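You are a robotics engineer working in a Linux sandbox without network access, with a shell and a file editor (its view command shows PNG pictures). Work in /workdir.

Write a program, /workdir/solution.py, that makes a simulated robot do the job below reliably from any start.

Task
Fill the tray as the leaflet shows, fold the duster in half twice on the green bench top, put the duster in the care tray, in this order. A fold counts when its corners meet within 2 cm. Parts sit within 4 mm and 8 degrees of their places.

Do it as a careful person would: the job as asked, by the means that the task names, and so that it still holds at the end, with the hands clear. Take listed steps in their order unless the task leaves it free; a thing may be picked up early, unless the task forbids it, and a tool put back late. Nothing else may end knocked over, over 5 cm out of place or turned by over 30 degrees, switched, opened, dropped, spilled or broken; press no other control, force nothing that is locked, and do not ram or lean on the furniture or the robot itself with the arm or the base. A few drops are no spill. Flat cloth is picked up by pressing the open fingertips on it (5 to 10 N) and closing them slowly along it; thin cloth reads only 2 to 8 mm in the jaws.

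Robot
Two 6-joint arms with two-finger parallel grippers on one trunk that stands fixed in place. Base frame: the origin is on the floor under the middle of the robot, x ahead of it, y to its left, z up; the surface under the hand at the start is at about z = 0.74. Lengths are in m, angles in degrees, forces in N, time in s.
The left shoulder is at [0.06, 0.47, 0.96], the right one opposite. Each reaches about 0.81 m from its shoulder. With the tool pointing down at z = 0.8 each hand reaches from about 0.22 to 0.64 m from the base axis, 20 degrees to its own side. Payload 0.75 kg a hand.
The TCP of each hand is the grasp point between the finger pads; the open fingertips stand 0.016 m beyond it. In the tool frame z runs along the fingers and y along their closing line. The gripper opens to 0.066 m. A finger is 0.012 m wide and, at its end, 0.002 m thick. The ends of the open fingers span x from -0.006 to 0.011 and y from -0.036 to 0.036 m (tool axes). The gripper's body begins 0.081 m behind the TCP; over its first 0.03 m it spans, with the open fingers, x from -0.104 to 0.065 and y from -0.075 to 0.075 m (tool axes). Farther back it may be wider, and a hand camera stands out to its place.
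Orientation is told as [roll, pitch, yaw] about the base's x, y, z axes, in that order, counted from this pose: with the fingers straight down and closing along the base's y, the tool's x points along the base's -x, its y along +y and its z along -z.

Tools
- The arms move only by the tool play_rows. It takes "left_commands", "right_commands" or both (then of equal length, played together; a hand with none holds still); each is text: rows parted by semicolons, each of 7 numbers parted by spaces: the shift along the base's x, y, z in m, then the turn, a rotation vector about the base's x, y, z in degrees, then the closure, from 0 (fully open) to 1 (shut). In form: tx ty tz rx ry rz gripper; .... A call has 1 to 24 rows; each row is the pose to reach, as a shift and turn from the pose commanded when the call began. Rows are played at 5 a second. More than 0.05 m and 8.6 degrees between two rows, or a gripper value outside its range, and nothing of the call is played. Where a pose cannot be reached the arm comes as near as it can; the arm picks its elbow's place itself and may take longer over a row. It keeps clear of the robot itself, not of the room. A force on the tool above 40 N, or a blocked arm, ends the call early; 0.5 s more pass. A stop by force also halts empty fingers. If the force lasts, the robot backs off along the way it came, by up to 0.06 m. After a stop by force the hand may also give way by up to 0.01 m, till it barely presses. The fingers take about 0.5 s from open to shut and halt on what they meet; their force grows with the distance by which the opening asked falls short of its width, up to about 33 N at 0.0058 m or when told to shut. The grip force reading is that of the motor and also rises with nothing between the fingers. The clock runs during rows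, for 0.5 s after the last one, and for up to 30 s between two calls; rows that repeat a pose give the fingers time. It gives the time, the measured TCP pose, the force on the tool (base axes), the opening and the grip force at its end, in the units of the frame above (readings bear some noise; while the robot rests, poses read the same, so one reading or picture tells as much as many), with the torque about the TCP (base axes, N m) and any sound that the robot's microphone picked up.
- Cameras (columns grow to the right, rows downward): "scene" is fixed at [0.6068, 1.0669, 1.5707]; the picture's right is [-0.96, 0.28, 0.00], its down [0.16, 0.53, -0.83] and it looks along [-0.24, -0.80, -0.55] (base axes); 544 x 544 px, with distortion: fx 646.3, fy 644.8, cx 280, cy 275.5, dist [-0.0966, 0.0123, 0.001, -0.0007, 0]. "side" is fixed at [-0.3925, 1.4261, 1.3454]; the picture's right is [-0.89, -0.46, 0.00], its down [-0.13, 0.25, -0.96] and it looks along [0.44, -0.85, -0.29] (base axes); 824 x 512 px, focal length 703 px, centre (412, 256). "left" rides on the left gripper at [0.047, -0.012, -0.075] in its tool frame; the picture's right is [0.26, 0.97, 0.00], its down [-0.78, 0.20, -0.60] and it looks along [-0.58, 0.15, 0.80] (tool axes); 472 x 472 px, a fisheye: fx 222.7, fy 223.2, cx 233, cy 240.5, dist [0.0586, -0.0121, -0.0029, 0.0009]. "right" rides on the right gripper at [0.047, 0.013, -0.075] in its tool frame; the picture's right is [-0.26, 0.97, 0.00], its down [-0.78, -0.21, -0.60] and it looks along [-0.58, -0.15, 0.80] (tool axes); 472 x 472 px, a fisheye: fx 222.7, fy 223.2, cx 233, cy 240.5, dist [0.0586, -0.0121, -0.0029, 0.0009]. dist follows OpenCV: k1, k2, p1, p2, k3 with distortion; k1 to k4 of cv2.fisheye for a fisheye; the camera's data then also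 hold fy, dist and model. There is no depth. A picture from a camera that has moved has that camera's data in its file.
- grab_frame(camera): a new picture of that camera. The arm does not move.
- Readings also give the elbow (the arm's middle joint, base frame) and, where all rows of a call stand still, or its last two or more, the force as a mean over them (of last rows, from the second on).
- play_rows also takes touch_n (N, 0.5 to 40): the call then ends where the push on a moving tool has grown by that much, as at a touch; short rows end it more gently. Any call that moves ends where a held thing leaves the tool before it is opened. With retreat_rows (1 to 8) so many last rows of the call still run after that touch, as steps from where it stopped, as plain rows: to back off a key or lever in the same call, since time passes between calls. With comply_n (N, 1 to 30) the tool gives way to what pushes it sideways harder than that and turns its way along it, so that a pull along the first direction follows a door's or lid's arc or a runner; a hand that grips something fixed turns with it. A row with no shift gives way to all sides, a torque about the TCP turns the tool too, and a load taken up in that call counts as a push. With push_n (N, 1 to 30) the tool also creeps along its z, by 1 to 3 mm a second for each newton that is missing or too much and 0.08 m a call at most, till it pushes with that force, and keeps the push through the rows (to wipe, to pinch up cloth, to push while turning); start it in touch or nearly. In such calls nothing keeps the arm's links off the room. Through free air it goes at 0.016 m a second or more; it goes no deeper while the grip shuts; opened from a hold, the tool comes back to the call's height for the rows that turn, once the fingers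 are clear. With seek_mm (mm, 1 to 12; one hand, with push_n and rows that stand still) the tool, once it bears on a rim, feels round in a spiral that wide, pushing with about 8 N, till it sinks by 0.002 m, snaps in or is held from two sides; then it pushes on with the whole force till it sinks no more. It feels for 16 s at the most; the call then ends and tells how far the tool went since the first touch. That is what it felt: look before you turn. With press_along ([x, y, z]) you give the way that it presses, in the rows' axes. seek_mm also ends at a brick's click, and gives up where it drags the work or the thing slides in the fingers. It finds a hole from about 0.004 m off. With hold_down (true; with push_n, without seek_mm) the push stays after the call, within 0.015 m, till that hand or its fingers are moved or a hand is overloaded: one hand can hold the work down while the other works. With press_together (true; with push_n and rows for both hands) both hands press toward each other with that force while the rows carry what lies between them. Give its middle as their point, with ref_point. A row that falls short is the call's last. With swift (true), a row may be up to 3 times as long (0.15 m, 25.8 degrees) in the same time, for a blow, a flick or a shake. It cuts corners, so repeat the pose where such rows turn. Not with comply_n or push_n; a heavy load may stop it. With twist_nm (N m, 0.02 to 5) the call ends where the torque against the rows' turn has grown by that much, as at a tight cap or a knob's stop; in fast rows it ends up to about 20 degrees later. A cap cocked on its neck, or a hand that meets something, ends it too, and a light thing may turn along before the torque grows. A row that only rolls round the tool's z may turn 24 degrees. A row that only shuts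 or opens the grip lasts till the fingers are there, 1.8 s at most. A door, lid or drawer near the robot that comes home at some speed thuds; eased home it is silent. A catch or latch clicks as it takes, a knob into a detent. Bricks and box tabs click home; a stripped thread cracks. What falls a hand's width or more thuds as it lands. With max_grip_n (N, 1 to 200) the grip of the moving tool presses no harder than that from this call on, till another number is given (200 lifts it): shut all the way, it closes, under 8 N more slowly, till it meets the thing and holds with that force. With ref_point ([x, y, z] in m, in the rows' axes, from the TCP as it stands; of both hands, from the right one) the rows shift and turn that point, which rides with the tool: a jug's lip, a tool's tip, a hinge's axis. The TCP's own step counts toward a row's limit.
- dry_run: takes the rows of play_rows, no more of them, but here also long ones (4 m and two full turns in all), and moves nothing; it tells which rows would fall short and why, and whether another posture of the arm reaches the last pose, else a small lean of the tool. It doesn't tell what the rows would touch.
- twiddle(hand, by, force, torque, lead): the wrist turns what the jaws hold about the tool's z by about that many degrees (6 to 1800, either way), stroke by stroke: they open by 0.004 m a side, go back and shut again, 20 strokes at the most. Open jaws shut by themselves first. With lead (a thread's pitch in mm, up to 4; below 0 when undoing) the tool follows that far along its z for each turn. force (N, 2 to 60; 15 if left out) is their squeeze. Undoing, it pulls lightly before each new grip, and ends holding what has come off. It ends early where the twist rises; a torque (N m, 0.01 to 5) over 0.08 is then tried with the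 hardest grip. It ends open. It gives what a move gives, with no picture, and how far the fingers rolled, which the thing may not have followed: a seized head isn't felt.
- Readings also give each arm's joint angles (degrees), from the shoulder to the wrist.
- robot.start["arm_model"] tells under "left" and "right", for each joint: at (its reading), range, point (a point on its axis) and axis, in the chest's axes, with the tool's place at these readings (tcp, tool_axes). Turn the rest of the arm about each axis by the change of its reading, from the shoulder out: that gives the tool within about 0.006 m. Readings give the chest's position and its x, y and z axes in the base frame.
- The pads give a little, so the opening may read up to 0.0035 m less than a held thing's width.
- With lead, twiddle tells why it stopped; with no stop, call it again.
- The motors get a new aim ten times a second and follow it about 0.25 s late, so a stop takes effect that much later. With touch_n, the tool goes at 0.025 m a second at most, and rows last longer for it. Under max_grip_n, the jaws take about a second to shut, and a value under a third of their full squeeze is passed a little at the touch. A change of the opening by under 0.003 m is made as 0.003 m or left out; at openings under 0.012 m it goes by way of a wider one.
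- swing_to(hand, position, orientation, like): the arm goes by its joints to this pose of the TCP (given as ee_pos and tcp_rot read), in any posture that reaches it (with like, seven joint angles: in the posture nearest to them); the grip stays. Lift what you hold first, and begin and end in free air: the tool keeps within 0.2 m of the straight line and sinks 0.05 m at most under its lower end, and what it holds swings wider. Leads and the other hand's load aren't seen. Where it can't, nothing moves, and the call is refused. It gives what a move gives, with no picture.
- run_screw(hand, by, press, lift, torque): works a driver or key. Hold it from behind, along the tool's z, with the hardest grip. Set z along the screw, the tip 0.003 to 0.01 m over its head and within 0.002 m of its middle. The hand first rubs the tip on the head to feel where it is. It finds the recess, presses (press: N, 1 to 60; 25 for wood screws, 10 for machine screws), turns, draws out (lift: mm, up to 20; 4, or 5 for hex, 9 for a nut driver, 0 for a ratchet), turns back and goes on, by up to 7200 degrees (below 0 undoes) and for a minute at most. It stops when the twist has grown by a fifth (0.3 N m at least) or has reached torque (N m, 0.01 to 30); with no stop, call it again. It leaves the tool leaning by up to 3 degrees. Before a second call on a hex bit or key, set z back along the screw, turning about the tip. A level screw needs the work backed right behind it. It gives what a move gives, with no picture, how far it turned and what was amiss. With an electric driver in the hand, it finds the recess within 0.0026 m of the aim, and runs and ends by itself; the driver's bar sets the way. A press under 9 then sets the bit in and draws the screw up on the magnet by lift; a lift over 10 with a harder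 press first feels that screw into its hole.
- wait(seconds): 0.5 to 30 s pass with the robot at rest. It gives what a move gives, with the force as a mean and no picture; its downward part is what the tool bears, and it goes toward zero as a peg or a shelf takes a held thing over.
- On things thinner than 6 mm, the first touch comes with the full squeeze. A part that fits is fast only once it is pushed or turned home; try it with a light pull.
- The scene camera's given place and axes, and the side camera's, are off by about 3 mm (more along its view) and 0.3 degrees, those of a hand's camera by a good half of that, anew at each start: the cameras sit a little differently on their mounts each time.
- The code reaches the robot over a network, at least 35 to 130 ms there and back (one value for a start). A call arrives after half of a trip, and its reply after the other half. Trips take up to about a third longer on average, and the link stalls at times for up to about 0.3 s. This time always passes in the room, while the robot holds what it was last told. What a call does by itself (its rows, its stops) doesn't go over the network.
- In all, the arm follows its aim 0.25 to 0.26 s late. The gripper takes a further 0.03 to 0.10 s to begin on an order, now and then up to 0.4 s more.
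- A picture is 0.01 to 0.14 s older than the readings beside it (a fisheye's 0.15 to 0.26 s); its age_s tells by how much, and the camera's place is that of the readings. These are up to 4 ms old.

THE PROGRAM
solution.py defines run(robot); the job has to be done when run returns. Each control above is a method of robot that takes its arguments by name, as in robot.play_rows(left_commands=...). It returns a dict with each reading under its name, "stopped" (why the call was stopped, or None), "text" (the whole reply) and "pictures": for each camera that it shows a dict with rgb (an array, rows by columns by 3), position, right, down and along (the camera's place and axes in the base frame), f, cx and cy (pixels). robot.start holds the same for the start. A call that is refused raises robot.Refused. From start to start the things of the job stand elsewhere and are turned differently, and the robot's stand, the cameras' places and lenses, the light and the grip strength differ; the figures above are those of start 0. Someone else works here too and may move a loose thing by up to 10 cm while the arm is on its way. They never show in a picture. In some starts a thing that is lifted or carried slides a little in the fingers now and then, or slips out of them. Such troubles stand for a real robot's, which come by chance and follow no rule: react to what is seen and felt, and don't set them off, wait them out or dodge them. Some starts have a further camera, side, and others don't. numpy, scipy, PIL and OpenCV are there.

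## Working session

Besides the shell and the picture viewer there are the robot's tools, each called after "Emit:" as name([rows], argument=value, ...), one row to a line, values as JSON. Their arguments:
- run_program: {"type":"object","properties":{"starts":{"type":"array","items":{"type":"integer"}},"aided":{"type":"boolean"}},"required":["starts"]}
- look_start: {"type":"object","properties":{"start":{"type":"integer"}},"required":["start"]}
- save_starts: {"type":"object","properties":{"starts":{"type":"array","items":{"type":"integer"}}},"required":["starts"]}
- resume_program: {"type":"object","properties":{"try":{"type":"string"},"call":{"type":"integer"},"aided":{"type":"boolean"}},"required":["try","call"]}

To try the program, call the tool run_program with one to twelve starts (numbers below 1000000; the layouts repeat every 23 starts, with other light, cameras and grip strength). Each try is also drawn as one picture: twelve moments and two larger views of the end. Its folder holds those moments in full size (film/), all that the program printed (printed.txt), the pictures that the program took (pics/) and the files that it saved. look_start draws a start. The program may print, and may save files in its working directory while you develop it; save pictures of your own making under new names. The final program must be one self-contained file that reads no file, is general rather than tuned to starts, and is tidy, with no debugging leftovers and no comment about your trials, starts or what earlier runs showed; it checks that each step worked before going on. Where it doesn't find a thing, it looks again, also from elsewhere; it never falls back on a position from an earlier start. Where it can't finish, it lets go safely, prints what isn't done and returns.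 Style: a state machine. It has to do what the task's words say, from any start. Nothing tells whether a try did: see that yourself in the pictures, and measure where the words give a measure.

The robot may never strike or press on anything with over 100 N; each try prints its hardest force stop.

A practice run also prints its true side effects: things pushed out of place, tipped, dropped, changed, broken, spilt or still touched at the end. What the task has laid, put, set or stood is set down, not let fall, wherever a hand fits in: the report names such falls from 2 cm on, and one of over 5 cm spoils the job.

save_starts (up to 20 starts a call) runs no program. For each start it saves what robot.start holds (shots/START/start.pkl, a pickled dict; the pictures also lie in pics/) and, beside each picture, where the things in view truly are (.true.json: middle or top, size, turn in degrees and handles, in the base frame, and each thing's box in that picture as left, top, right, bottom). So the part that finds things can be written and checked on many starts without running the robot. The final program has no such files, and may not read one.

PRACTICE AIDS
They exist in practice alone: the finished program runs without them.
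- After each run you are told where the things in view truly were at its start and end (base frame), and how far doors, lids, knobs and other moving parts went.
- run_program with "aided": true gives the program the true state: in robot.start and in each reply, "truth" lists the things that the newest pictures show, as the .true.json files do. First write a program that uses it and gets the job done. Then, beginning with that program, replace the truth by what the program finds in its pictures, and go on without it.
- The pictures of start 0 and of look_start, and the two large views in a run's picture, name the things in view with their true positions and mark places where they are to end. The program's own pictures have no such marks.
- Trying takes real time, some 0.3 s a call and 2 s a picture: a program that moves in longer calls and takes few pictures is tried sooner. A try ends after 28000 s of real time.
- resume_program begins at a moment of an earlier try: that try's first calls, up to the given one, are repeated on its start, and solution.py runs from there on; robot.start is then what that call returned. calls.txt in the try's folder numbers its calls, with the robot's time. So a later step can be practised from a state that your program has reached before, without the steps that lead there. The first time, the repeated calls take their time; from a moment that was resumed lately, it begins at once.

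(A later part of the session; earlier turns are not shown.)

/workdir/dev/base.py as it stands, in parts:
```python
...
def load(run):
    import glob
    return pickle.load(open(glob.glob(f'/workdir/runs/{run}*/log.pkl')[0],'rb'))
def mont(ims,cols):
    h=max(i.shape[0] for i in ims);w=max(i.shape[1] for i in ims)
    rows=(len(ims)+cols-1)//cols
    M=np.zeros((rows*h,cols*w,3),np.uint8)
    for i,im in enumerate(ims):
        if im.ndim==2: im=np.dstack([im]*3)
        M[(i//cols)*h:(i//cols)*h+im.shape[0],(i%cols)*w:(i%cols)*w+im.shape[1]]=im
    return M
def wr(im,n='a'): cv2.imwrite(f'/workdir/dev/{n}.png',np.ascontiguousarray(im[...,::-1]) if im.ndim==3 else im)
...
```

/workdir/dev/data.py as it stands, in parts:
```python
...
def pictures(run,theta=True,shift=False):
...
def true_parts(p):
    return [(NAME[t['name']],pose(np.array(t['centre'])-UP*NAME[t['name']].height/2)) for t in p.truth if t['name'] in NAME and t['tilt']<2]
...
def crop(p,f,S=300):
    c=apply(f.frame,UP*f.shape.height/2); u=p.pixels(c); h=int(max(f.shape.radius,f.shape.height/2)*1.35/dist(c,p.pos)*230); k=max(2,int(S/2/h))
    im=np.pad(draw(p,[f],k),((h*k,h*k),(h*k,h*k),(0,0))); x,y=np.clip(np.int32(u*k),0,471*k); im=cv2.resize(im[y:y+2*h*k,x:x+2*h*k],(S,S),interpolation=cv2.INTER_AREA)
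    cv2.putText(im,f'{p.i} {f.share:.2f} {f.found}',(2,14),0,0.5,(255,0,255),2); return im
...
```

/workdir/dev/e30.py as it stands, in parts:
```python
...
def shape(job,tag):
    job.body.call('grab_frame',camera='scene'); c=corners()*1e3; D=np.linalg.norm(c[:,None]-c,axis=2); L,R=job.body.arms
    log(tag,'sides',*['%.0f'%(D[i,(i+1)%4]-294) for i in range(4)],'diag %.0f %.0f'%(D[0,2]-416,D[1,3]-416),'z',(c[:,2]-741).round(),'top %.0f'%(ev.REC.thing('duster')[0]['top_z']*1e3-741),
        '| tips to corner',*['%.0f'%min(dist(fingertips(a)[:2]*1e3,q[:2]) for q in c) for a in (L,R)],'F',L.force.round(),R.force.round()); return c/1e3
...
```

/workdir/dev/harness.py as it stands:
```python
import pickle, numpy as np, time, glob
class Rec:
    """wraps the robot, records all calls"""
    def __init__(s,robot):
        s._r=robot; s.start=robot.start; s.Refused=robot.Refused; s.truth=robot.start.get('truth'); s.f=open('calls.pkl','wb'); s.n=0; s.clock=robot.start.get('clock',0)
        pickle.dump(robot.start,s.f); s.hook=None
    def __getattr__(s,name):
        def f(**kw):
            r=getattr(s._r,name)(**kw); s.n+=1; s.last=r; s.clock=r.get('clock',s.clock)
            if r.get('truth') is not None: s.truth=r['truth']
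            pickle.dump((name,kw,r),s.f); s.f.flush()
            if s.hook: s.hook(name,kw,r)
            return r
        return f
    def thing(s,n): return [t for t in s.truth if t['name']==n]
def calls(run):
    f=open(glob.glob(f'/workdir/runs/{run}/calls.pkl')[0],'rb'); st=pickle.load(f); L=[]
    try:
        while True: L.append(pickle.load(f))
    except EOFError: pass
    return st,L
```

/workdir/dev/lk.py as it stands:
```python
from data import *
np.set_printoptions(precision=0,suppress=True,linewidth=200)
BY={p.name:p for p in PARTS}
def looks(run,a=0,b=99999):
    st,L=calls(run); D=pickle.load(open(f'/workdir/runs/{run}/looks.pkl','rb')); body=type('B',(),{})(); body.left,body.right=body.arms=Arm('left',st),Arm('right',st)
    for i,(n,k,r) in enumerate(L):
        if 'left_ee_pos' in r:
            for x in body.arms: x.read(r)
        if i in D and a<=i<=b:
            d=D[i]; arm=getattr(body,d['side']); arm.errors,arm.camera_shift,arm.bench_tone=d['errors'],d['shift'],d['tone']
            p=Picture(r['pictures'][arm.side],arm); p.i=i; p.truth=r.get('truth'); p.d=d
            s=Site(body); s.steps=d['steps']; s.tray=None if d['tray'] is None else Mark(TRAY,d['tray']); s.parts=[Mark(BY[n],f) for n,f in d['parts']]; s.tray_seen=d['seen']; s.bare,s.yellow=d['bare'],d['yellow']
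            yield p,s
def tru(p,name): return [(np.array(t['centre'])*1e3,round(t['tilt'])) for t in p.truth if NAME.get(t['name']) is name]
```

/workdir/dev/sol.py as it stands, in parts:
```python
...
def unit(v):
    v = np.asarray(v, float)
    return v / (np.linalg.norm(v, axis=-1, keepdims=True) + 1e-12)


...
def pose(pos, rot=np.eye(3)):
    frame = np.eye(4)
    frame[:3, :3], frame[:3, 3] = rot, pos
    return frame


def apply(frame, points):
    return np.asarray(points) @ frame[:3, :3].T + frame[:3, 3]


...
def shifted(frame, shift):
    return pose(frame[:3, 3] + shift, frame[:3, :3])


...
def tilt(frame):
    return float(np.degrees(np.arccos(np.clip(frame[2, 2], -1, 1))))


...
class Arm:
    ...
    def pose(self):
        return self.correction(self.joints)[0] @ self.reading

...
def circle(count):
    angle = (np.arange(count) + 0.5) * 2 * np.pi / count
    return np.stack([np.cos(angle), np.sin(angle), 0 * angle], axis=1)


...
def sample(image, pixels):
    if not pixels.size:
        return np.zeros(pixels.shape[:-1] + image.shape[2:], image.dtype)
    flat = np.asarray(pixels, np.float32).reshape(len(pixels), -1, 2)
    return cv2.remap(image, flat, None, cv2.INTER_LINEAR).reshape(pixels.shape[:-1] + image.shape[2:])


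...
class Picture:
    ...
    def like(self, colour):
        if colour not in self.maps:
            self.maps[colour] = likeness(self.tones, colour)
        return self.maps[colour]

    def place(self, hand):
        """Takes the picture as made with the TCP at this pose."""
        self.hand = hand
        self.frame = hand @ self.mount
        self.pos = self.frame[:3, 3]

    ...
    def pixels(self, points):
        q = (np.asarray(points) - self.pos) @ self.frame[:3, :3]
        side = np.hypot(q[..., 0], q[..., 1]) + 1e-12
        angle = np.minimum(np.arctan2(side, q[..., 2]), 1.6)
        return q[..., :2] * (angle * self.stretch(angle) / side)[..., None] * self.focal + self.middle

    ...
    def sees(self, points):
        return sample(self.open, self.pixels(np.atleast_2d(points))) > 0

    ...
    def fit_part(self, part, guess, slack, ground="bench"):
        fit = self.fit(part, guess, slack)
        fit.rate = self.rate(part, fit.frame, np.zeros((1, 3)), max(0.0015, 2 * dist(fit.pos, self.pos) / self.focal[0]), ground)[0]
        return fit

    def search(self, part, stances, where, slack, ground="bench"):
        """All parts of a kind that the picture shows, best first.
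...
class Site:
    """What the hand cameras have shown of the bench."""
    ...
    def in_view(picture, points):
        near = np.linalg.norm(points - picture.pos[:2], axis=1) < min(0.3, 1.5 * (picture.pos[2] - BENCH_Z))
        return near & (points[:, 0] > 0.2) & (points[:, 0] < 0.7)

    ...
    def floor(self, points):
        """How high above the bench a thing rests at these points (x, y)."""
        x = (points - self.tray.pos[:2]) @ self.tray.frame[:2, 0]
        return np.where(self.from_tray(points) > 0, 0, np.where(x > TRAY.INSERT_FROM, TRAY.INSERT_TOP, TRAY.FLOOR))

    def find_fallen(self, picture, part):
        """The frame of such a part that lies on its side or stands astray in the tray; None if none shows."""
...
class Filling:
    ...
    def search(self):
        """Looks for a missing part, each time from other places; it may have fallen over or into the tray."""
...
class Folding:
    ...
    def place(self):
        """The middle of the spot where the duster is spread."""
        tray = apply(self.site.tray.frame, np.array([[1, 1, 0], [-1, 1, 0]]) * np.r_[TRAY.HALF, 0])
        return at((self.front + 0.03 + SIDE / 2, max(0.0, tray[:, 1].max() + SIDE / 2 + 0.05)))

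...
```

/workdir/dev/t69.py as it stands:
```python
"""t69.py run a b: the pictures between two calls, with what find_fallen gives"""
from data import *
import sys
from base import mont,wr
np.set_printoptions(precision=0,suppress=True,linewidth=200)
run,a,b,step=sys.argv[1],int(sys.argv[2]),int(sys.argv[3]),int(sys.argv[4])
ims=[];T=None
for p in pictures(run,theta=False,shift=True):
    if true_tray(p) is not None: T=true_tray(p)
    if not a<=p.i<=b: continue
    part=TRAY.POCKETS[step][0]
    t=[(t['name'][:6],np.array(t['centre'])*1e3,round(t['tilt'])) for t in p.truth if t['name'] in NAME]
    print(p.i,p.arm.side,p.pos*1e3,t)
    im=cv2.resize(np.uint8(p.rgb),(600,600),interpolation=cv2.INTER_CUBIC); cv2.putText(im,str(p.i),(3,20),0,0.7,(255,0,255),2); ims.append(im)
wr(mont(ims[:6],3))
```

```bash
cd /workdir/dev; cat /tmp/bash_jobs.1000/6831b4545388/stdout; kill -- -$(cat /tmp/bash_jobs.1000/6831b4545388/pid); python t69.py 094_start109 270 312 2
```

```text
insert: stopped in row 19 (right hand): the held thing left the tool; the commanded pose is now the measured
094_start100 360 123
275 left [256.  70. 948.] [('wax ti', array([ 536., -290.,  759.]), 0), ('oil bo', array([ 532., -309.,  792.]), 89), ('cork s', array([ 536., -408.,  761.]), 0), ('filler', array([299.,  27., 766.]), 0), ('filler', array([ 556., -457.,  770.]), 0)]
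279 right [265. -18. 945.] [('wax ti', array([ 536., -290.,  759.]), 0), ('oil bo', array([ 532., -309.,  792.]), 89), ('cork s', array([ 536., -408.,  761.]), 0), ('filler', array([299.,  27., 766.]), 0), ('filler', array([ 556., -457.,  770.]), 0)]
281 right [271.  -6. 896.] [('wax ti', array([ 536., -290.,  759.]), 0), ('oil bo', array([ 532., -309.,  792.]), 89), ('cork s', array([ 536., -408.,  761.]), 0), ('filler', array([299.,  27., 766.]), 0), ('filler', array([ 556., -457.,  770.]), 0)]
288 right [268.  -9. 874.] [('wax ti', array([ 536., -290.,  759.]), 0), ('oil bo', array([ 532., -309.,  792.]), 89), ('cork s', array([ 536., -408.,  761.]), 0), ('filler', array([295.,  21., 781.]), 2), ('filler', array([ 556., -457.,  770.]), 0)]
291 right [ 477. -443.  909.] [('wax ti', array([ 536., -290.,  759.]), 0), ('oil bo', array([ 532., -309.,  792.]), 89), ('cork s', array([ 536., -408.,  761.]), 0), ('filler', array([ 517., -456.,  819.]), 1), ('filler', array([ 556., -457.,  770.]), 0)]
295 right [ 477. -443.  875.] [('wax ti', array([ 536., -290.,  759.]), 0), ('oil bo', array([ 532., -309.,  792.]), 89), ('cork s', array([ 536., -408.,  761.]), 0), ('filler', array([ 518., -457.,  785.]), 1), ('filler', array([ 556., -457.,  770.]), 0)]
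301 right [ 429. -443.  948.] [('wax ti', array([ 536., -290.,  759.]), 0), ('oil bo', array([ 532., -309.,  792.]), 89), ('cork s', array([ 536., -408.,  761.]), 0), ('filler', array([ 518., -457.,  770.]), 0), ('filler', array([ 556., -457.,  770.]), 0)]
303 right [ 445. -280.  947.] [('wax ti', array([ 536., -290.,  759.]), 0), ('oil bo', array([ 532., -309.,  792.]), 89), ('cork s', array([ 536., -408.,  761.]), 0), ('filler', array([ 518., -457.,  770.]), 0), ('filler', array([ 556., -457.,  770.]), 0)]
305 right [ 447. -338.  934.] [('wax ti', array([ 536., -290.,  759.]), 0), ('oil bo', array([ 532., -309.,  792.]), 89), ('cork s', array([ 536., -408.,  761.]), 0), ('filler', array([ 518., -457.,  770.]), 0), ('filler', array([ 556., -457.,  770.]), 0)]
307 right [ 421. -394.  944.] [('wax ti', array([ 536., -290.,  759.]), 0), ('oil bo', array([ 532., -309.,  792.]), 89), ('cork s', array([ 536., -408.,  761.]), 0), ('filler', array([ 518., -457.,  770.]), 0), ('filler', array([ 556., -457.,  770.]), 0)]
309 right [ 472. -286.  945.] [('wax ti', array([ 536., -290.,  759.]), 0), ('oil bo', array([ 532., -309.,  792.]), 89), ('cork s', array([ 536., -408.,  761.]), 0), ('filler', array([ 518., -457.,  770.]), 0), ('filler', array([ 556., -457.,  770.]), 0)]
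312 right [ 473. -285.  962.] [('wax ti', array([ 536., -290.,  759.]), 0), ('oil bo', array([ 532., -309.,  792.]), 89), ('cork s', array([ 536., -408.,  761.]), 0), ('filler', array([ 518., -457.,  770.]), 0), ('filler', array([ 556., -457.,  770.]), 0)]
```

View /workdir/dev/a.png

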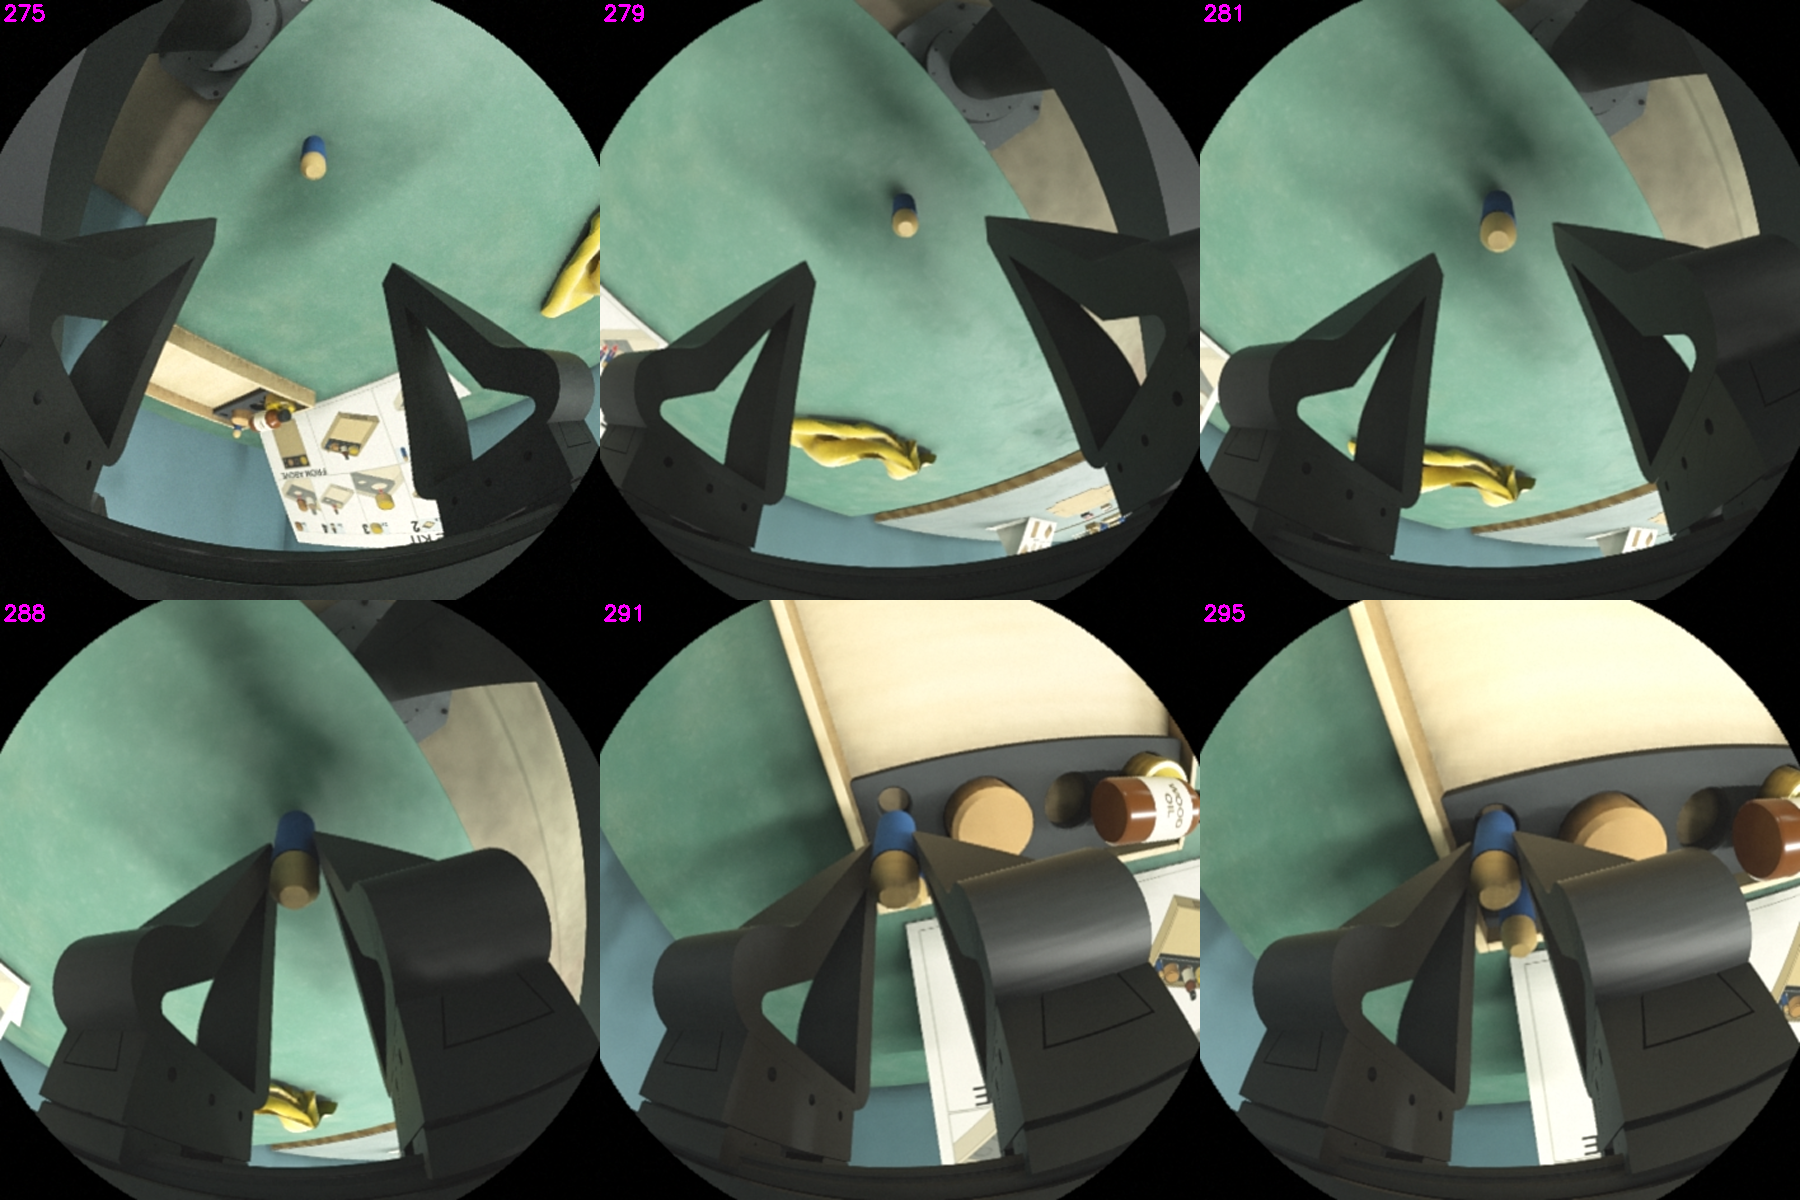

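```bash
cd /workdir/dev; python t69.py 094_start109 159 183 2 | cut -c1-200; python - <<'E'
from data import *
np.set_printoptions(precision=0,suppress=True,linewidth=200)
st,L=calls('094_start109')
for i in range(158,182):
    n,k,r=L[i]
    if 'right_ee_pos' in r: print(i,n,np.array(r['right_ee_pos'])*1e3,np.array(r['right_tcp_rot']),'%.0f'%(r['right_gripper_width']*1e3),np.array(r['right_ft_force']),(r['stopped'] or '')[:60],[(np.array(t['centre'])*1e3,round(t['tilt'])) for t in r.get('truth') or [] if t['name']=='oil bottle'])
E
```

```text
160 right [ 504. -434.  902.] [('wax ti', array([ 541., -298.,  759.]), 0), ('oil bo', array([ 540., -359.,  786.]), 0), ('cork s', array([ 542., -414.,  815.]), 0), ('filler', array([294., 341., 766.
165 right [ 505. -436.  981.] [('wax ti', array([ 541., -298.,  759.]), 0), ('oil bo', array([ 540., -359.,  786.]), 0), ('cork s', array([ 538., -416.,  761.]), 0), ('filler', array([294., 341., 766.
166 right [ 505. -436.  981.] [('wax ti', array([ 541., -298.,  759.]), 0), ('oil bo', array([ 540., -359.,  786.]), 0), ('cork s', array([ 538., -416.,  761.]), 0), ('filler', array([294., 341., 766.
170 right [ 482. -439.  912.] [('wax ti', array([ 541., -298.,  759.]), 0), ('oil bo', array([ 540., -359.,  786.]), 0), ('cork s', array([ 538., -416.,  761.]), 0), ('filler', array([294., 341., 766.
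179 right [ 433. -186.  902.] [('wax ti', array([ 536., -290.,  759.]), 0), ('oil bo', array([ 532., -309.,  792.]), 89), ('cork s', array([ 489., -165.,  828.]), 2), ('filler', array([294., 341., 766
158 play_rows [ 448. -409.  841.] [ 1.  2. 44.] 42 [-2. -0. -1.]  [(array([ 540., -359.,  786.]), 0)]
159 play_rows [ 543. -414.  825.] [-0.  3. 44.] 42 [-2. -1.  1.]  [(array([ 540., -359.,  786.]), 0)]
161 play_rows [ 541. -415.  792.] [-0.  4. 44.] 42 [1. 0. 1.]  [(array([ 540., -359.,  786.]), 0)]
162 play_rows [ 542. -416.  794.] [-0.  3. 44.] 0 [-1.  0.  2.] stopped in row 10 (right hand): the held thing left the tool [(array([ 540., -359.,  786.]), 0)]
163 play_rows [ 542. -416.  794.] [-0.  3. 44.] 0 [-1. -0. -0.]  [(array([ 540., -359.,  786.]), 0)]
164 play_rows [ 542. -417.  903.] [ 0.  4. 43.] 66 [ 0.  1. -2.]  [(array([ 540., -359.,  786.]), 0)]
167 play_rows [ 543. -416.  925.] [-3. -8.  5.] 66 [4. 1. 0.]  [(array([ 540., -359.,  786.]), 0)]
169 play_rows [ 539. -412.  851.] [  0. -14.  35.] 66 [-0. -0.  1.]  [(array([ 540., -359.,  786.]), 0)]
171 play_rows [ 538. -413.  829.] [  1. -12.  36.] 66 [-2. -1.  2.]  [(array([ 540., -359.,  786.]), 0)]
172 play_rows [ 546. -407.  821.] [ -0. -13.  36.] 66 [0. 0. 1.]  [(array([ 540., -359.,  786.]), 0)]
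173 play_rows [ 542. -411.  817.] [  1. -13.  36.] 66 [-0. -0.  0.]  [(array([ 540., -359.,  786.]), 0)]
174 play_rows [ 542. -411.  779.] [  1. -13.  35.] 66 [0. 1. 1.]  [(array([ 540., -359.,  786.]), 0)]
175 play_rows [ 542. -410.  774.] [  0. -13.  36.] 66 [ 0. -0.  3.]  [(array([ 540., -359.,  786.]), 0)]
176 play_rows [ 542. -409.  774.] [  0. -13.  36.] 42 [-0.  1.  4.]  [(array([ 538., -357.,  786.]), 0)]
177 play_rows [ 535. -409.  807.] [  1. -12.  36.] 42 [ 0.  0. -2.]  [(array([ 533., -359.,  786.]), 0)]
178 play_rows [ 494. -162.  841.] [ -3. -15.  35.] 42 [-2. -1.  0.]  [(array([ 532., -309.,  792.]), 89)]
180 play_rows [ 492. -157.  785.] [ -1. -14.  35.] 42 [ 1. -0.  1.]  [(array([ 532., -309.,  792.]), 89)]
181 play_rows [ 492. -157.  770.] [ -1. -14.  35.] 42 [1. 0. 2.] stopped in row 6 (right hand): the force on the tool changed [(array([ 532., -309.,  792.]), 89)]
```

View /workdir/dev/a.png

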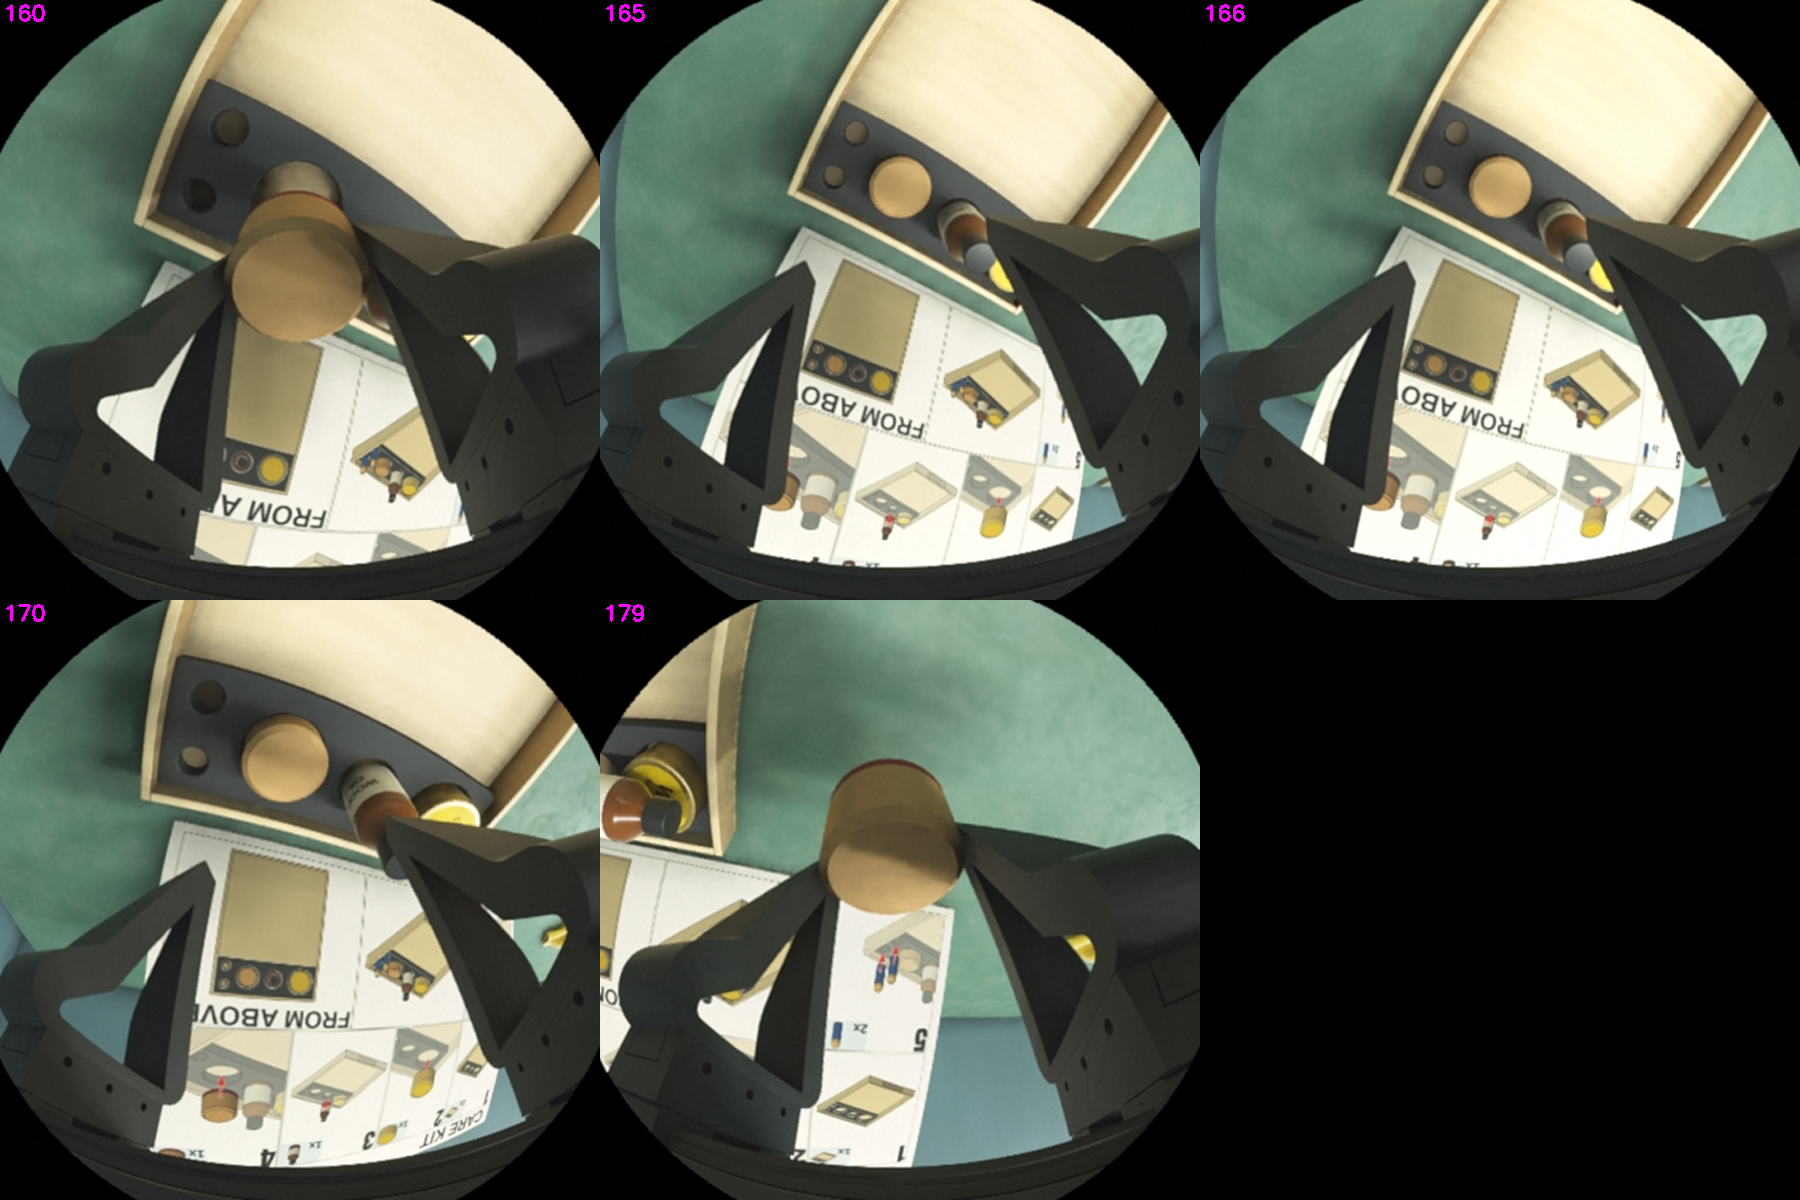

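```bash
cd /workdir/dev; cat > t70.py <<'E'
from lk import *
import time
for p,s in looks('094_start100',208,230):
    part=STICK; t0=time.time()
    f=s.find_fallen(p,part); print(p.i,p.pos*1e3,'seen' if s.tray_seen is not None else '-',None if f is None else apply(f,UP*0.026)*1e3,'%.1fs'%(time.time()-t0), [(m.shape.name,m.pos*1e3) for m in s.parts])
    for h in (0.004,0.016):
        where=lambda pts: s.in_view(p,pts)&(s.floor(pts)==0.004)
        fits=p.search(part,[pose(at((0,0),h))],where,[0.004,0.004,0.004,8,8,0.01],'lit wood')
        print('   ',h,[(f.pos*1e3,round(f.share,2),f.found,round(float(f.rate),2)) for f in fits])
    g=p.fit_part(part,pose(at((0.4585,-0.460),0.004)),[0.004,0.004,0.004,8,8,0.01],'lit wood'); print('    refit',g.pos*1e3,round(g.share,2),g.found,round(float(g.rate),2),tilt(g.frame))
    u=p.pixels(np.array([0.4585,-0.460,0.765])); print('    tone',sample(p.tones,u[None]).round(2).tolist(),sample(p.like(COLOUR['blue']),u[None]).tolist())
E
python t70.py
```

```text
208 [ 406. -450.  975.] seen None 0.6s [('filler stick', array([418., 415., 740.]))]
    0.004 []
    0.016 []
    refit [ 458. -459.  741.] 0.92 55 0.35 0.44677745014642706
    tone [[0.41999998688697815, -0.27000001072883606, 0.27000001072883606]] [0.0004457416944205761]
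209 [ 406. -450.  975.] seen None 0.6s [('filler stick', array([418., 415., 740.]))]
    0.004 []
    0.016 []
    refit [ 457. -459.  742.] 0.93 56 0.36 0.6266187869535889
    tone [[0.41999998688697815, -0.2800000011920929, 0.25999999046325684]] [0.0004298845015000552]
211 [ 400. -343.  987.] seen None 0.3s [('filler stick', array([418., 415., 740.]))]
    0.004 []
    0.016 []
    refit [ 458. -460.  742.] 0.96 71 0.39 0.240759647689887
    tone [[0.17000000178813934, 0.2199999988079071, -0.10000000149011612]] [0.06538379937410355]
213 [ 288. -392.  986.] seen [ 458. -460.  770.] 0.3s [('filler stick', array([418., 415., 740.]))]
    0.004 [(array([ 458., -460.,  744.]), 0.98, 83, 0.62)]
    0.016 [(array([ 453., -458.,  752.]), 0.98, 81, 0.59)]
    refit [ 459. -460.  743.] 0.98 83 0.62 0.8299386878495792
    tone [[-0.1599999964237213, 0.41999998688697815, -0.6399999856948853]] [0.9862868785858154]
217 [ 434. -519.  899.] seen None 0.0s [('filler stick', array([418., 415., 740.]))]
    0.004 []
    0.016 []
    refit [ 458. -458.  742.] 0.93 66 0.33 0.43745863314073546
    tone [[0.12999999523162842, 0.17000000178813934, -0.7300000190734863]] [0.27124032378196716]
218 [ 434. -519.  899.] seen None 0.1s [('filler stick', array([418., 415., 740.]))]
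    0.004 []
    0.016 []
    refit [ 458. -458.  741.] 0.96 68 0.32 0.8277049862359204
    tone [[0.17000000178813934, 0.20999999344348907, -0.7599999904632568]] [0.11854853481054306]
220 [ 392. -394.  979.] seen [ 459. -460.  767.] 0.3s [('filler stick', array([418., 415., 740.]))]
    0.004 [(array([ 459., -460.,  741.]), 0.9, 63, 0.68)]
    0.016 [(array([ 456., -458.,  751.]), 0.77, 53, 0.63)]
    refit [ 459. -461.  740.] 0.9 63 0.66 0.1996963790774607
    tone [[0.3499999940395355, -0.1599999964237213, -0.05000000074505806]] [0.0012332313926890492]
224 [ 433. -521.  900.] seen None 0.1s [('filler stick', array([418., 415., 740.]))]
    0.004 []
    0.016 []
    refit [ 458. -458.  741.] 0.94 67 0.32 0.8676205957135322
    tone [[0.17000000178813934, 0.1599999964237213, -0.7599999904632568]] [0.11920448392629623]
225 [ 433. -521.  900.] seen None 0.0s [('filler stick', array([418., 415., 740.]))]
    0.004 []
    0.016 []
    refit [ 458. -458.  741.] 0.89 63 0.33 0.6429758342557804
    tone [[0.17000000178813934, 0.18000000715255737, -0.7699999809265137]] [0.09686833620071411]
227 [ 397. -344.  981.] seen None 0.2s [('filler stick', array([418., 415., 740.]))]
    0.004 []
    0.016 []
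    refit [ 459. -461.  741.] 0.96 75 0.4 0.11347839494441289
    tone [[0.10999999940395355, 0.2800000011920929, -0.1899999976158142]] [0.16426430642604828]
229 [ 292. -390.  985.] seen [ 459. -460.  770.] 0.2s [('filler stick', array([418., 415., 740.]))]
    0.004 [(array([ 459., -460.,  744.]), 0.98, 83, 0.67)]
    0.016 [(array([ 453., -458.,  752.]), 0.98, 81, 0.64)]
    refit [ 459. -460.  744.] 0.98 83 0.66 0.9423847026530163
    tone [[-0.15000000596046448, 0.4000000059604645, -0.6200000047683716]] [0.9951048493385315]
```

```bash
cd /workdir; grep -v "come_down\|see_load" runs/094_start103/log.txt | sed -n 1,90p | cut -c1-190
```

```text
0 0 SURVEY
28 44    survey oi[384.1097 165.0358]0.73 fi[245.6603 162.9782]0.73 fi[500.0951 382.5594]0.77 wa[288.1098 376.9586]0.52 ca[ 421.8761 -379.524 ]0.00
28 44 CHOOSE
30 46    choose wax tin left [288.1098 376.9586] yaw -22 lean 15 False
30 46 PICK
40 59 RELAY
40 59    free_spot [310.  30. 740.] tilt 0
44 68      stop stopped in row 6 (left hand): the force on the tool changed by as much as was asked; the commanded pose now li
48 72 CHOOSE
50 77    choose wax tin right [309.809   29.1384] yaw 63 lean 0 True
50 77 PICK
61 94 INSERT
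68 108      stop stopped in row 6 (right hand): the force on the tool changed by as much as was asked; the commanded pose now l
68 108    in pocket [ 0.98    0.6526 -0.1268]
71 113 CHECK
73 115    is_seated True
73 115 CHOOSE
75 118    choose oil bottle left [381.1276 163.304 ] yaw -44 lean 15 False
75 118 PICK
85 133 RELAY
85 133    free_spot [300.  30. 740.] tilt 0
89 140      stop stopped in row 6 (left hand): the force on the tool changed by as much as was asked; the commanded pose now li
93 144 CHOOSE
95 148    choose oil bottle right [301.291   28.5506] yaw 64 lean 0 True
95 148 PICK
106 166 INSERT
113 180      stop stopped in row 6 (right hand): the force on the tool changed by as much as was asked; the commanded pose now l
113 180    in pocket [ 1.316   0.6565 -0.588 ]
116 185 CHECK
118 186    is_seated True
118 186 CHOOSE
118 186 SEARCH
144 270 SETBACK the cork block was not found
144 270 REGROUP
147 273 CHOOSE
147 273 SEARCH
164 331    find_fallen [287.5819 264.0526 762.1   ] heading 81 tilt 90
164 331 RETRIEVE
168 341 CHOOSE
168 341 SEARCH
194 418 SETBACK the cork block was not found
194 418 REGROUP
197 426 CHOOSE
197 426 SEARCH
207 447 CHOOSE
208 447    choose cork block left [286.1048 257.7123] yaw -43 lean 15 False
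208 447 PICK
218 461 RELAY
218 461    free_spot [310.  30. 740.] tilt 0
222 469      stop stopped in row 7 (left hand): the force on the tool changed by as much as was asked; the commanded pose now li
226 473 CHOOSE
226 473 SEARCH
252 552 SETBACK the cork block was not found
252 552 REGROUP
255 560 CHOOSE
255 560 SEARCH
282 629 SETBACK the cork block was not found
282 629 REGROUP
285 638 CHOOSE
285 638 SEARCH
293 655    find_fallen [312.5468  35.8426 762.1   ] heading 60 tilt 90
293 655 RETRIEVE
297 664 CHOOSE
297 664 SEARCH
323 732 SETBACK the cork block was not found
323 732 REGROUP
326 740 CHOOSE
326 740 SEARCH
349 801 CHOOSE
350 801    choose cork block right [263.5358 -30.5604] yaw 65 lean 0 True
350 801 PICK
361 816 INSERT
368 831      stop stopped in row 6 (right hand): the force on the tool changed by as much as was asked; the commanded pose now l
368 831    in pocket [ 0.163  -0.2041  1.7255]
371 835 CHECK
373 838    is_seated True
373 838 CHOOSE
378 840    choose filler stick left [241.3568 163.5217] yaw -89 lean 15 False
378 840 PICK
388 855 RELAY
388 855    free_spot [290.  30. 740.] tilt 0
392 861      stop stopped in row 6 (left hand): the force on the tool changed by as much as was asked; the commanded pose now li
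396 865 CHOOSE
398 869    choose filler stick right [291.8257  26.6252] yaw 65 lean 0 True
398 869 PICK
409 886 INSERT
416 901      stop stopped in row 6 (right hand): the force on the tool changed by as much as was asked; the commanded pose now l
416 901    in pocket [ 0.3665 -0.5843  1.568 ]
419 906 CHECK
421 907    is_seated True
```

```bash
cd /workdir/dev; timeout 200 python rp.py 094_start103 118; cat > t71.py <<'E'
from lk import *
from base import mont,wr
import sys
run=sys.argv[1]; D=pickle.load(open(f'/workdir/runs/{run}/looks.pkl','rb')); cal={d['side']:d for i,d in sorted(D.items())}
ims=[]
for p in pictures(run,theta=False):
    if p.i>350: break
    d=cal[p.arm.side]; p.arm.errors=d['errors']; p.mount=shifted(p.mount,d['shift']-p.arm.camera_shift); p.arm.camera_shift=d['shift']; p.place(p.arm.pose)
    for sh,f in true_parts(p):
        if sh is CORK and Site.in_view(p,f[None,:2,3])[0] and p.sees(apply(f,UP*0.034))[0] and f[2,3]<0.742:
            g=p.fit_part(CORK,f,[0.004,0.004,0.004,3,3,0.01]); g=p.fit_part(CORK,g.frame,[0.004,0.004,0.004,3,3,0.01])
            top=sample(p.tones,p.pixels(apply(g.frame,circle(12)*0.01+UP*0.034))).mean(0)
            e=unit((p.pos-g.pos)*[1,1,0]); fl=sample(p.tones,p.pixels(g.pos+e*0.022+UP*np.array([0.012,0.018,0.024])[:,None])).mean(0)
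            fits=p.search(CORK,[pose(at((0,0)))],lambda x:Site.in_view(p,x),[0.004,0.004,0.004,3,3,0.01])
            print(p.i,p.arm.side,'share %.2f found %d rate %.2f'%(g.share,g.found,g.rate),'top %.2f %.2f %.2f'%tuple(top),'flank %.2f %.2f %.2f'%tuple(fl),'bench %.2f %.2f %.2f'%tuple(p.arm.bench_tone),[(round(x.share,2),round(float(x.rate),2)) for x in fits])
            ims.append(crop(p,g,250))
wr(mont(ims[:24],6))
E
timeout 300 python t71.py 094_start103
```

```text
094_start103 118 34
2 left share 0.91 found 112 rate 0.32 top 0.24 -0.01 0.00 flank 0.37 -0.31 -0.17 bench -0.24 -0.10 5.57 []
3 left share 0.85 found 104 rate 0.20 top 0.22 0.01 0.00 flank 0.34 -0.34 -0.15 bench -0.22 -0.07 5.57 []
9 left share 0.77 found 63 rate 0.25 top 0.21 -0.08 0.00 flank 0.24 -0.23 -0.19 bench -0.22 -0.09 5.57 []
11 left share 0.94 found 79 rate 0.44 top 0.26 -0.04 0.08 flank 0.33 -0.25 -0.77 bench -0.26 -0.15 5.50 []
133 left share 0.89 found 80 rate 0.40 top 0.24 -0.06 0.00 flank 0.37 -0.31 -0.21 bench -0.24 -0.10 5.57 []
139 left share 0.76 found 62 rate 0.46 top 0.26 -0.15 0.05 flank 0.36 -0.24 -0.11 bench -0.26 -0.15 5.52 []
154 right share 0.93 found 114 rate 0.59 top 0.35 -0.20 0.21 flank 0.35 -0.30 -0.64 bench -0.24 -0.14 5.08 []
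163 left share 0.97 found 95 rate 0.51 top 0.25 -0.05 0.03 flank 0.37 -0.29 -0.27 bench -0.25 -0.14 5.54 []
167 left share 0.91 found 73 rate 0.34 top 0.23 -0.11 0.00 flank 0.32 -0.25 -0.14 bench -0.23 -0.13 5.57 []
168 left share 0.79 found 63 rate 0.12 top 0.19 -0.08 0.00 flank 0.21 -0.28 -0.08 bench -0.19 -0.09 5.57 []
170 left share 0.82 found 66 rate 0.17 top 0.20 -0.02 0.00 flank 0.33 -0.33 -0.15 bench -0.20 -0.07 5.57 []
176 left share 0.82 found 67 rate 0.22 top 0.22 -0.07 0.00 flank 0.28 -0.23 -0.08 bench -0.22 -0.10 5.57 []
196 left share 0.93 found 114 rate 0.57 top 0.25 -0.09 0.05 flank 0.37 -0.29 -0.30 bench -0.25 -0.14 5.52 []
197 left share 0.93 found 114 rate 0.41 top 0.24 -0.06 0.00 flank 0.36 -0.32 -0.27 bench -0.24 -0.10 5.57 []
200 left share 0.92 found 88 rate 0.27 top 0.22 -0.03 0.00 flank 0.34 -0.34 -0.22 bench -0.22 -0.08 5.57 []
206 left share 0.90 found 74 rate 0.60 top 0.24 -0.08 0.01 flank 0.25 -0.20 -0.10 bench -0.24 -0.14 5.57 [(0.9, 0.62)]
209 left share 0.83 found 91 rate 0.33 top 0.25 -0.21 0.00 flank 0.37 -0.30 -0.54 bench -0.25 -0.11 5.57 []
211 left share 0.93 found 98 rate 0.66 top 0.32 -0.26 -0.05 flank 0.38 -0.26 -0.58 bench -0.26 -0.14 5.56 [(0.92, 0.66)]
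225 left share 0.77 found 82 rate 0.37 top 0.25 -0.20 0.00 flank 0.37 -0.29 -0.27 bench -0.25 -0.11 5.57 []
226 left share 0.73 found 78 rate 0.45 top 0.26 -0.22 0.02 flank 0.38 -0.26 -0.30 bench -0.26 -0.14 5.54 []
232 left share 0.83 found 101 rate 0.43 top 0.26 -0.01 0.05 flank 0.39 -0.27 -0.18 bench -0.26 -0.15 5.52 []
234 left share 0.93 found 95 rate 0.53 top 0.25 -0.03 0.02 flank 0.38 -0.29 -0.27 bench -0.25 -0.14 5.55 []
236 left share 0.59 found 48 rate 0.50 top 0.25 -0.15 0.01 flank 0.27 -0.17 -0.01 bench -0.25 -0.13 5.56 []
245 right share 0.71 found 29 rate 0.49 top 0.20 -0.11 0.12 flank 0.40 -0.23 0.12 bench -0.25 -0.15 5.06 []
266 left share 0.81 found 92 rate 0.36 top 0.22 -0.08 0.00 flank 0.34 -0.29 -0.18 bench -0.22 -0.10 5.57 []
277 right share 0.88 found 57 rate 0.51 top 0.32 -0.17 -0.15 flank 0.34 -0.28 -0.80 bench -0.25 -0.15 5.08 []
292 left share 0.85 found 103 rate 0.46 top 0.26 -0.01 0.05 flank 0.38 -0.27 -0.19 bench -0.26 -0.15 5.52 []
296 left share 0.84 found 96 rate 0.47 top 0.25 -0.01 0.00 flank 0.37 -0.28 -0.28 bench -0.25 -0.15 5.57 []
297 left share 0.85 found 97 rate 0.49 top 0.25 -0.02 0.01 flank 0.37 -0.28 -0.28 bench -0.25 -0.15 5.56 []
307 left share 0.88 found 105 rate 0.56 top 0.25 -0.06 0.04 flank 0.38 -0.27 -0.20 bench -0.25 -0.15 5.53 []
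318 right share 0.93 found 95 rate 0.54 top 0.37 -0.21 0.18 flank 0.34 -0.27 -0.83 bench -0.25 -0.15 5.11 []
335 left share 0.94 found 109 rate 0.59 top 0.25 -0.06 0.01 flank 0.38 -0.31 -0.35 bench -0.25 -0.13 5.57 []
337 left share 0.77 found 75 rate 0.47 top 0.26 -0.14 0.01 flank 0.38 -0.27 -0.20 bench -0.26 -0.14 5.56 []
348 right share 0.92 found 110 rate 0.66 top 0.38 -0.20 0.20 flank 0.33 -0.25 -0.86 bench -0.25 -0.16 5.06 [(0.88, 0.66)]
```

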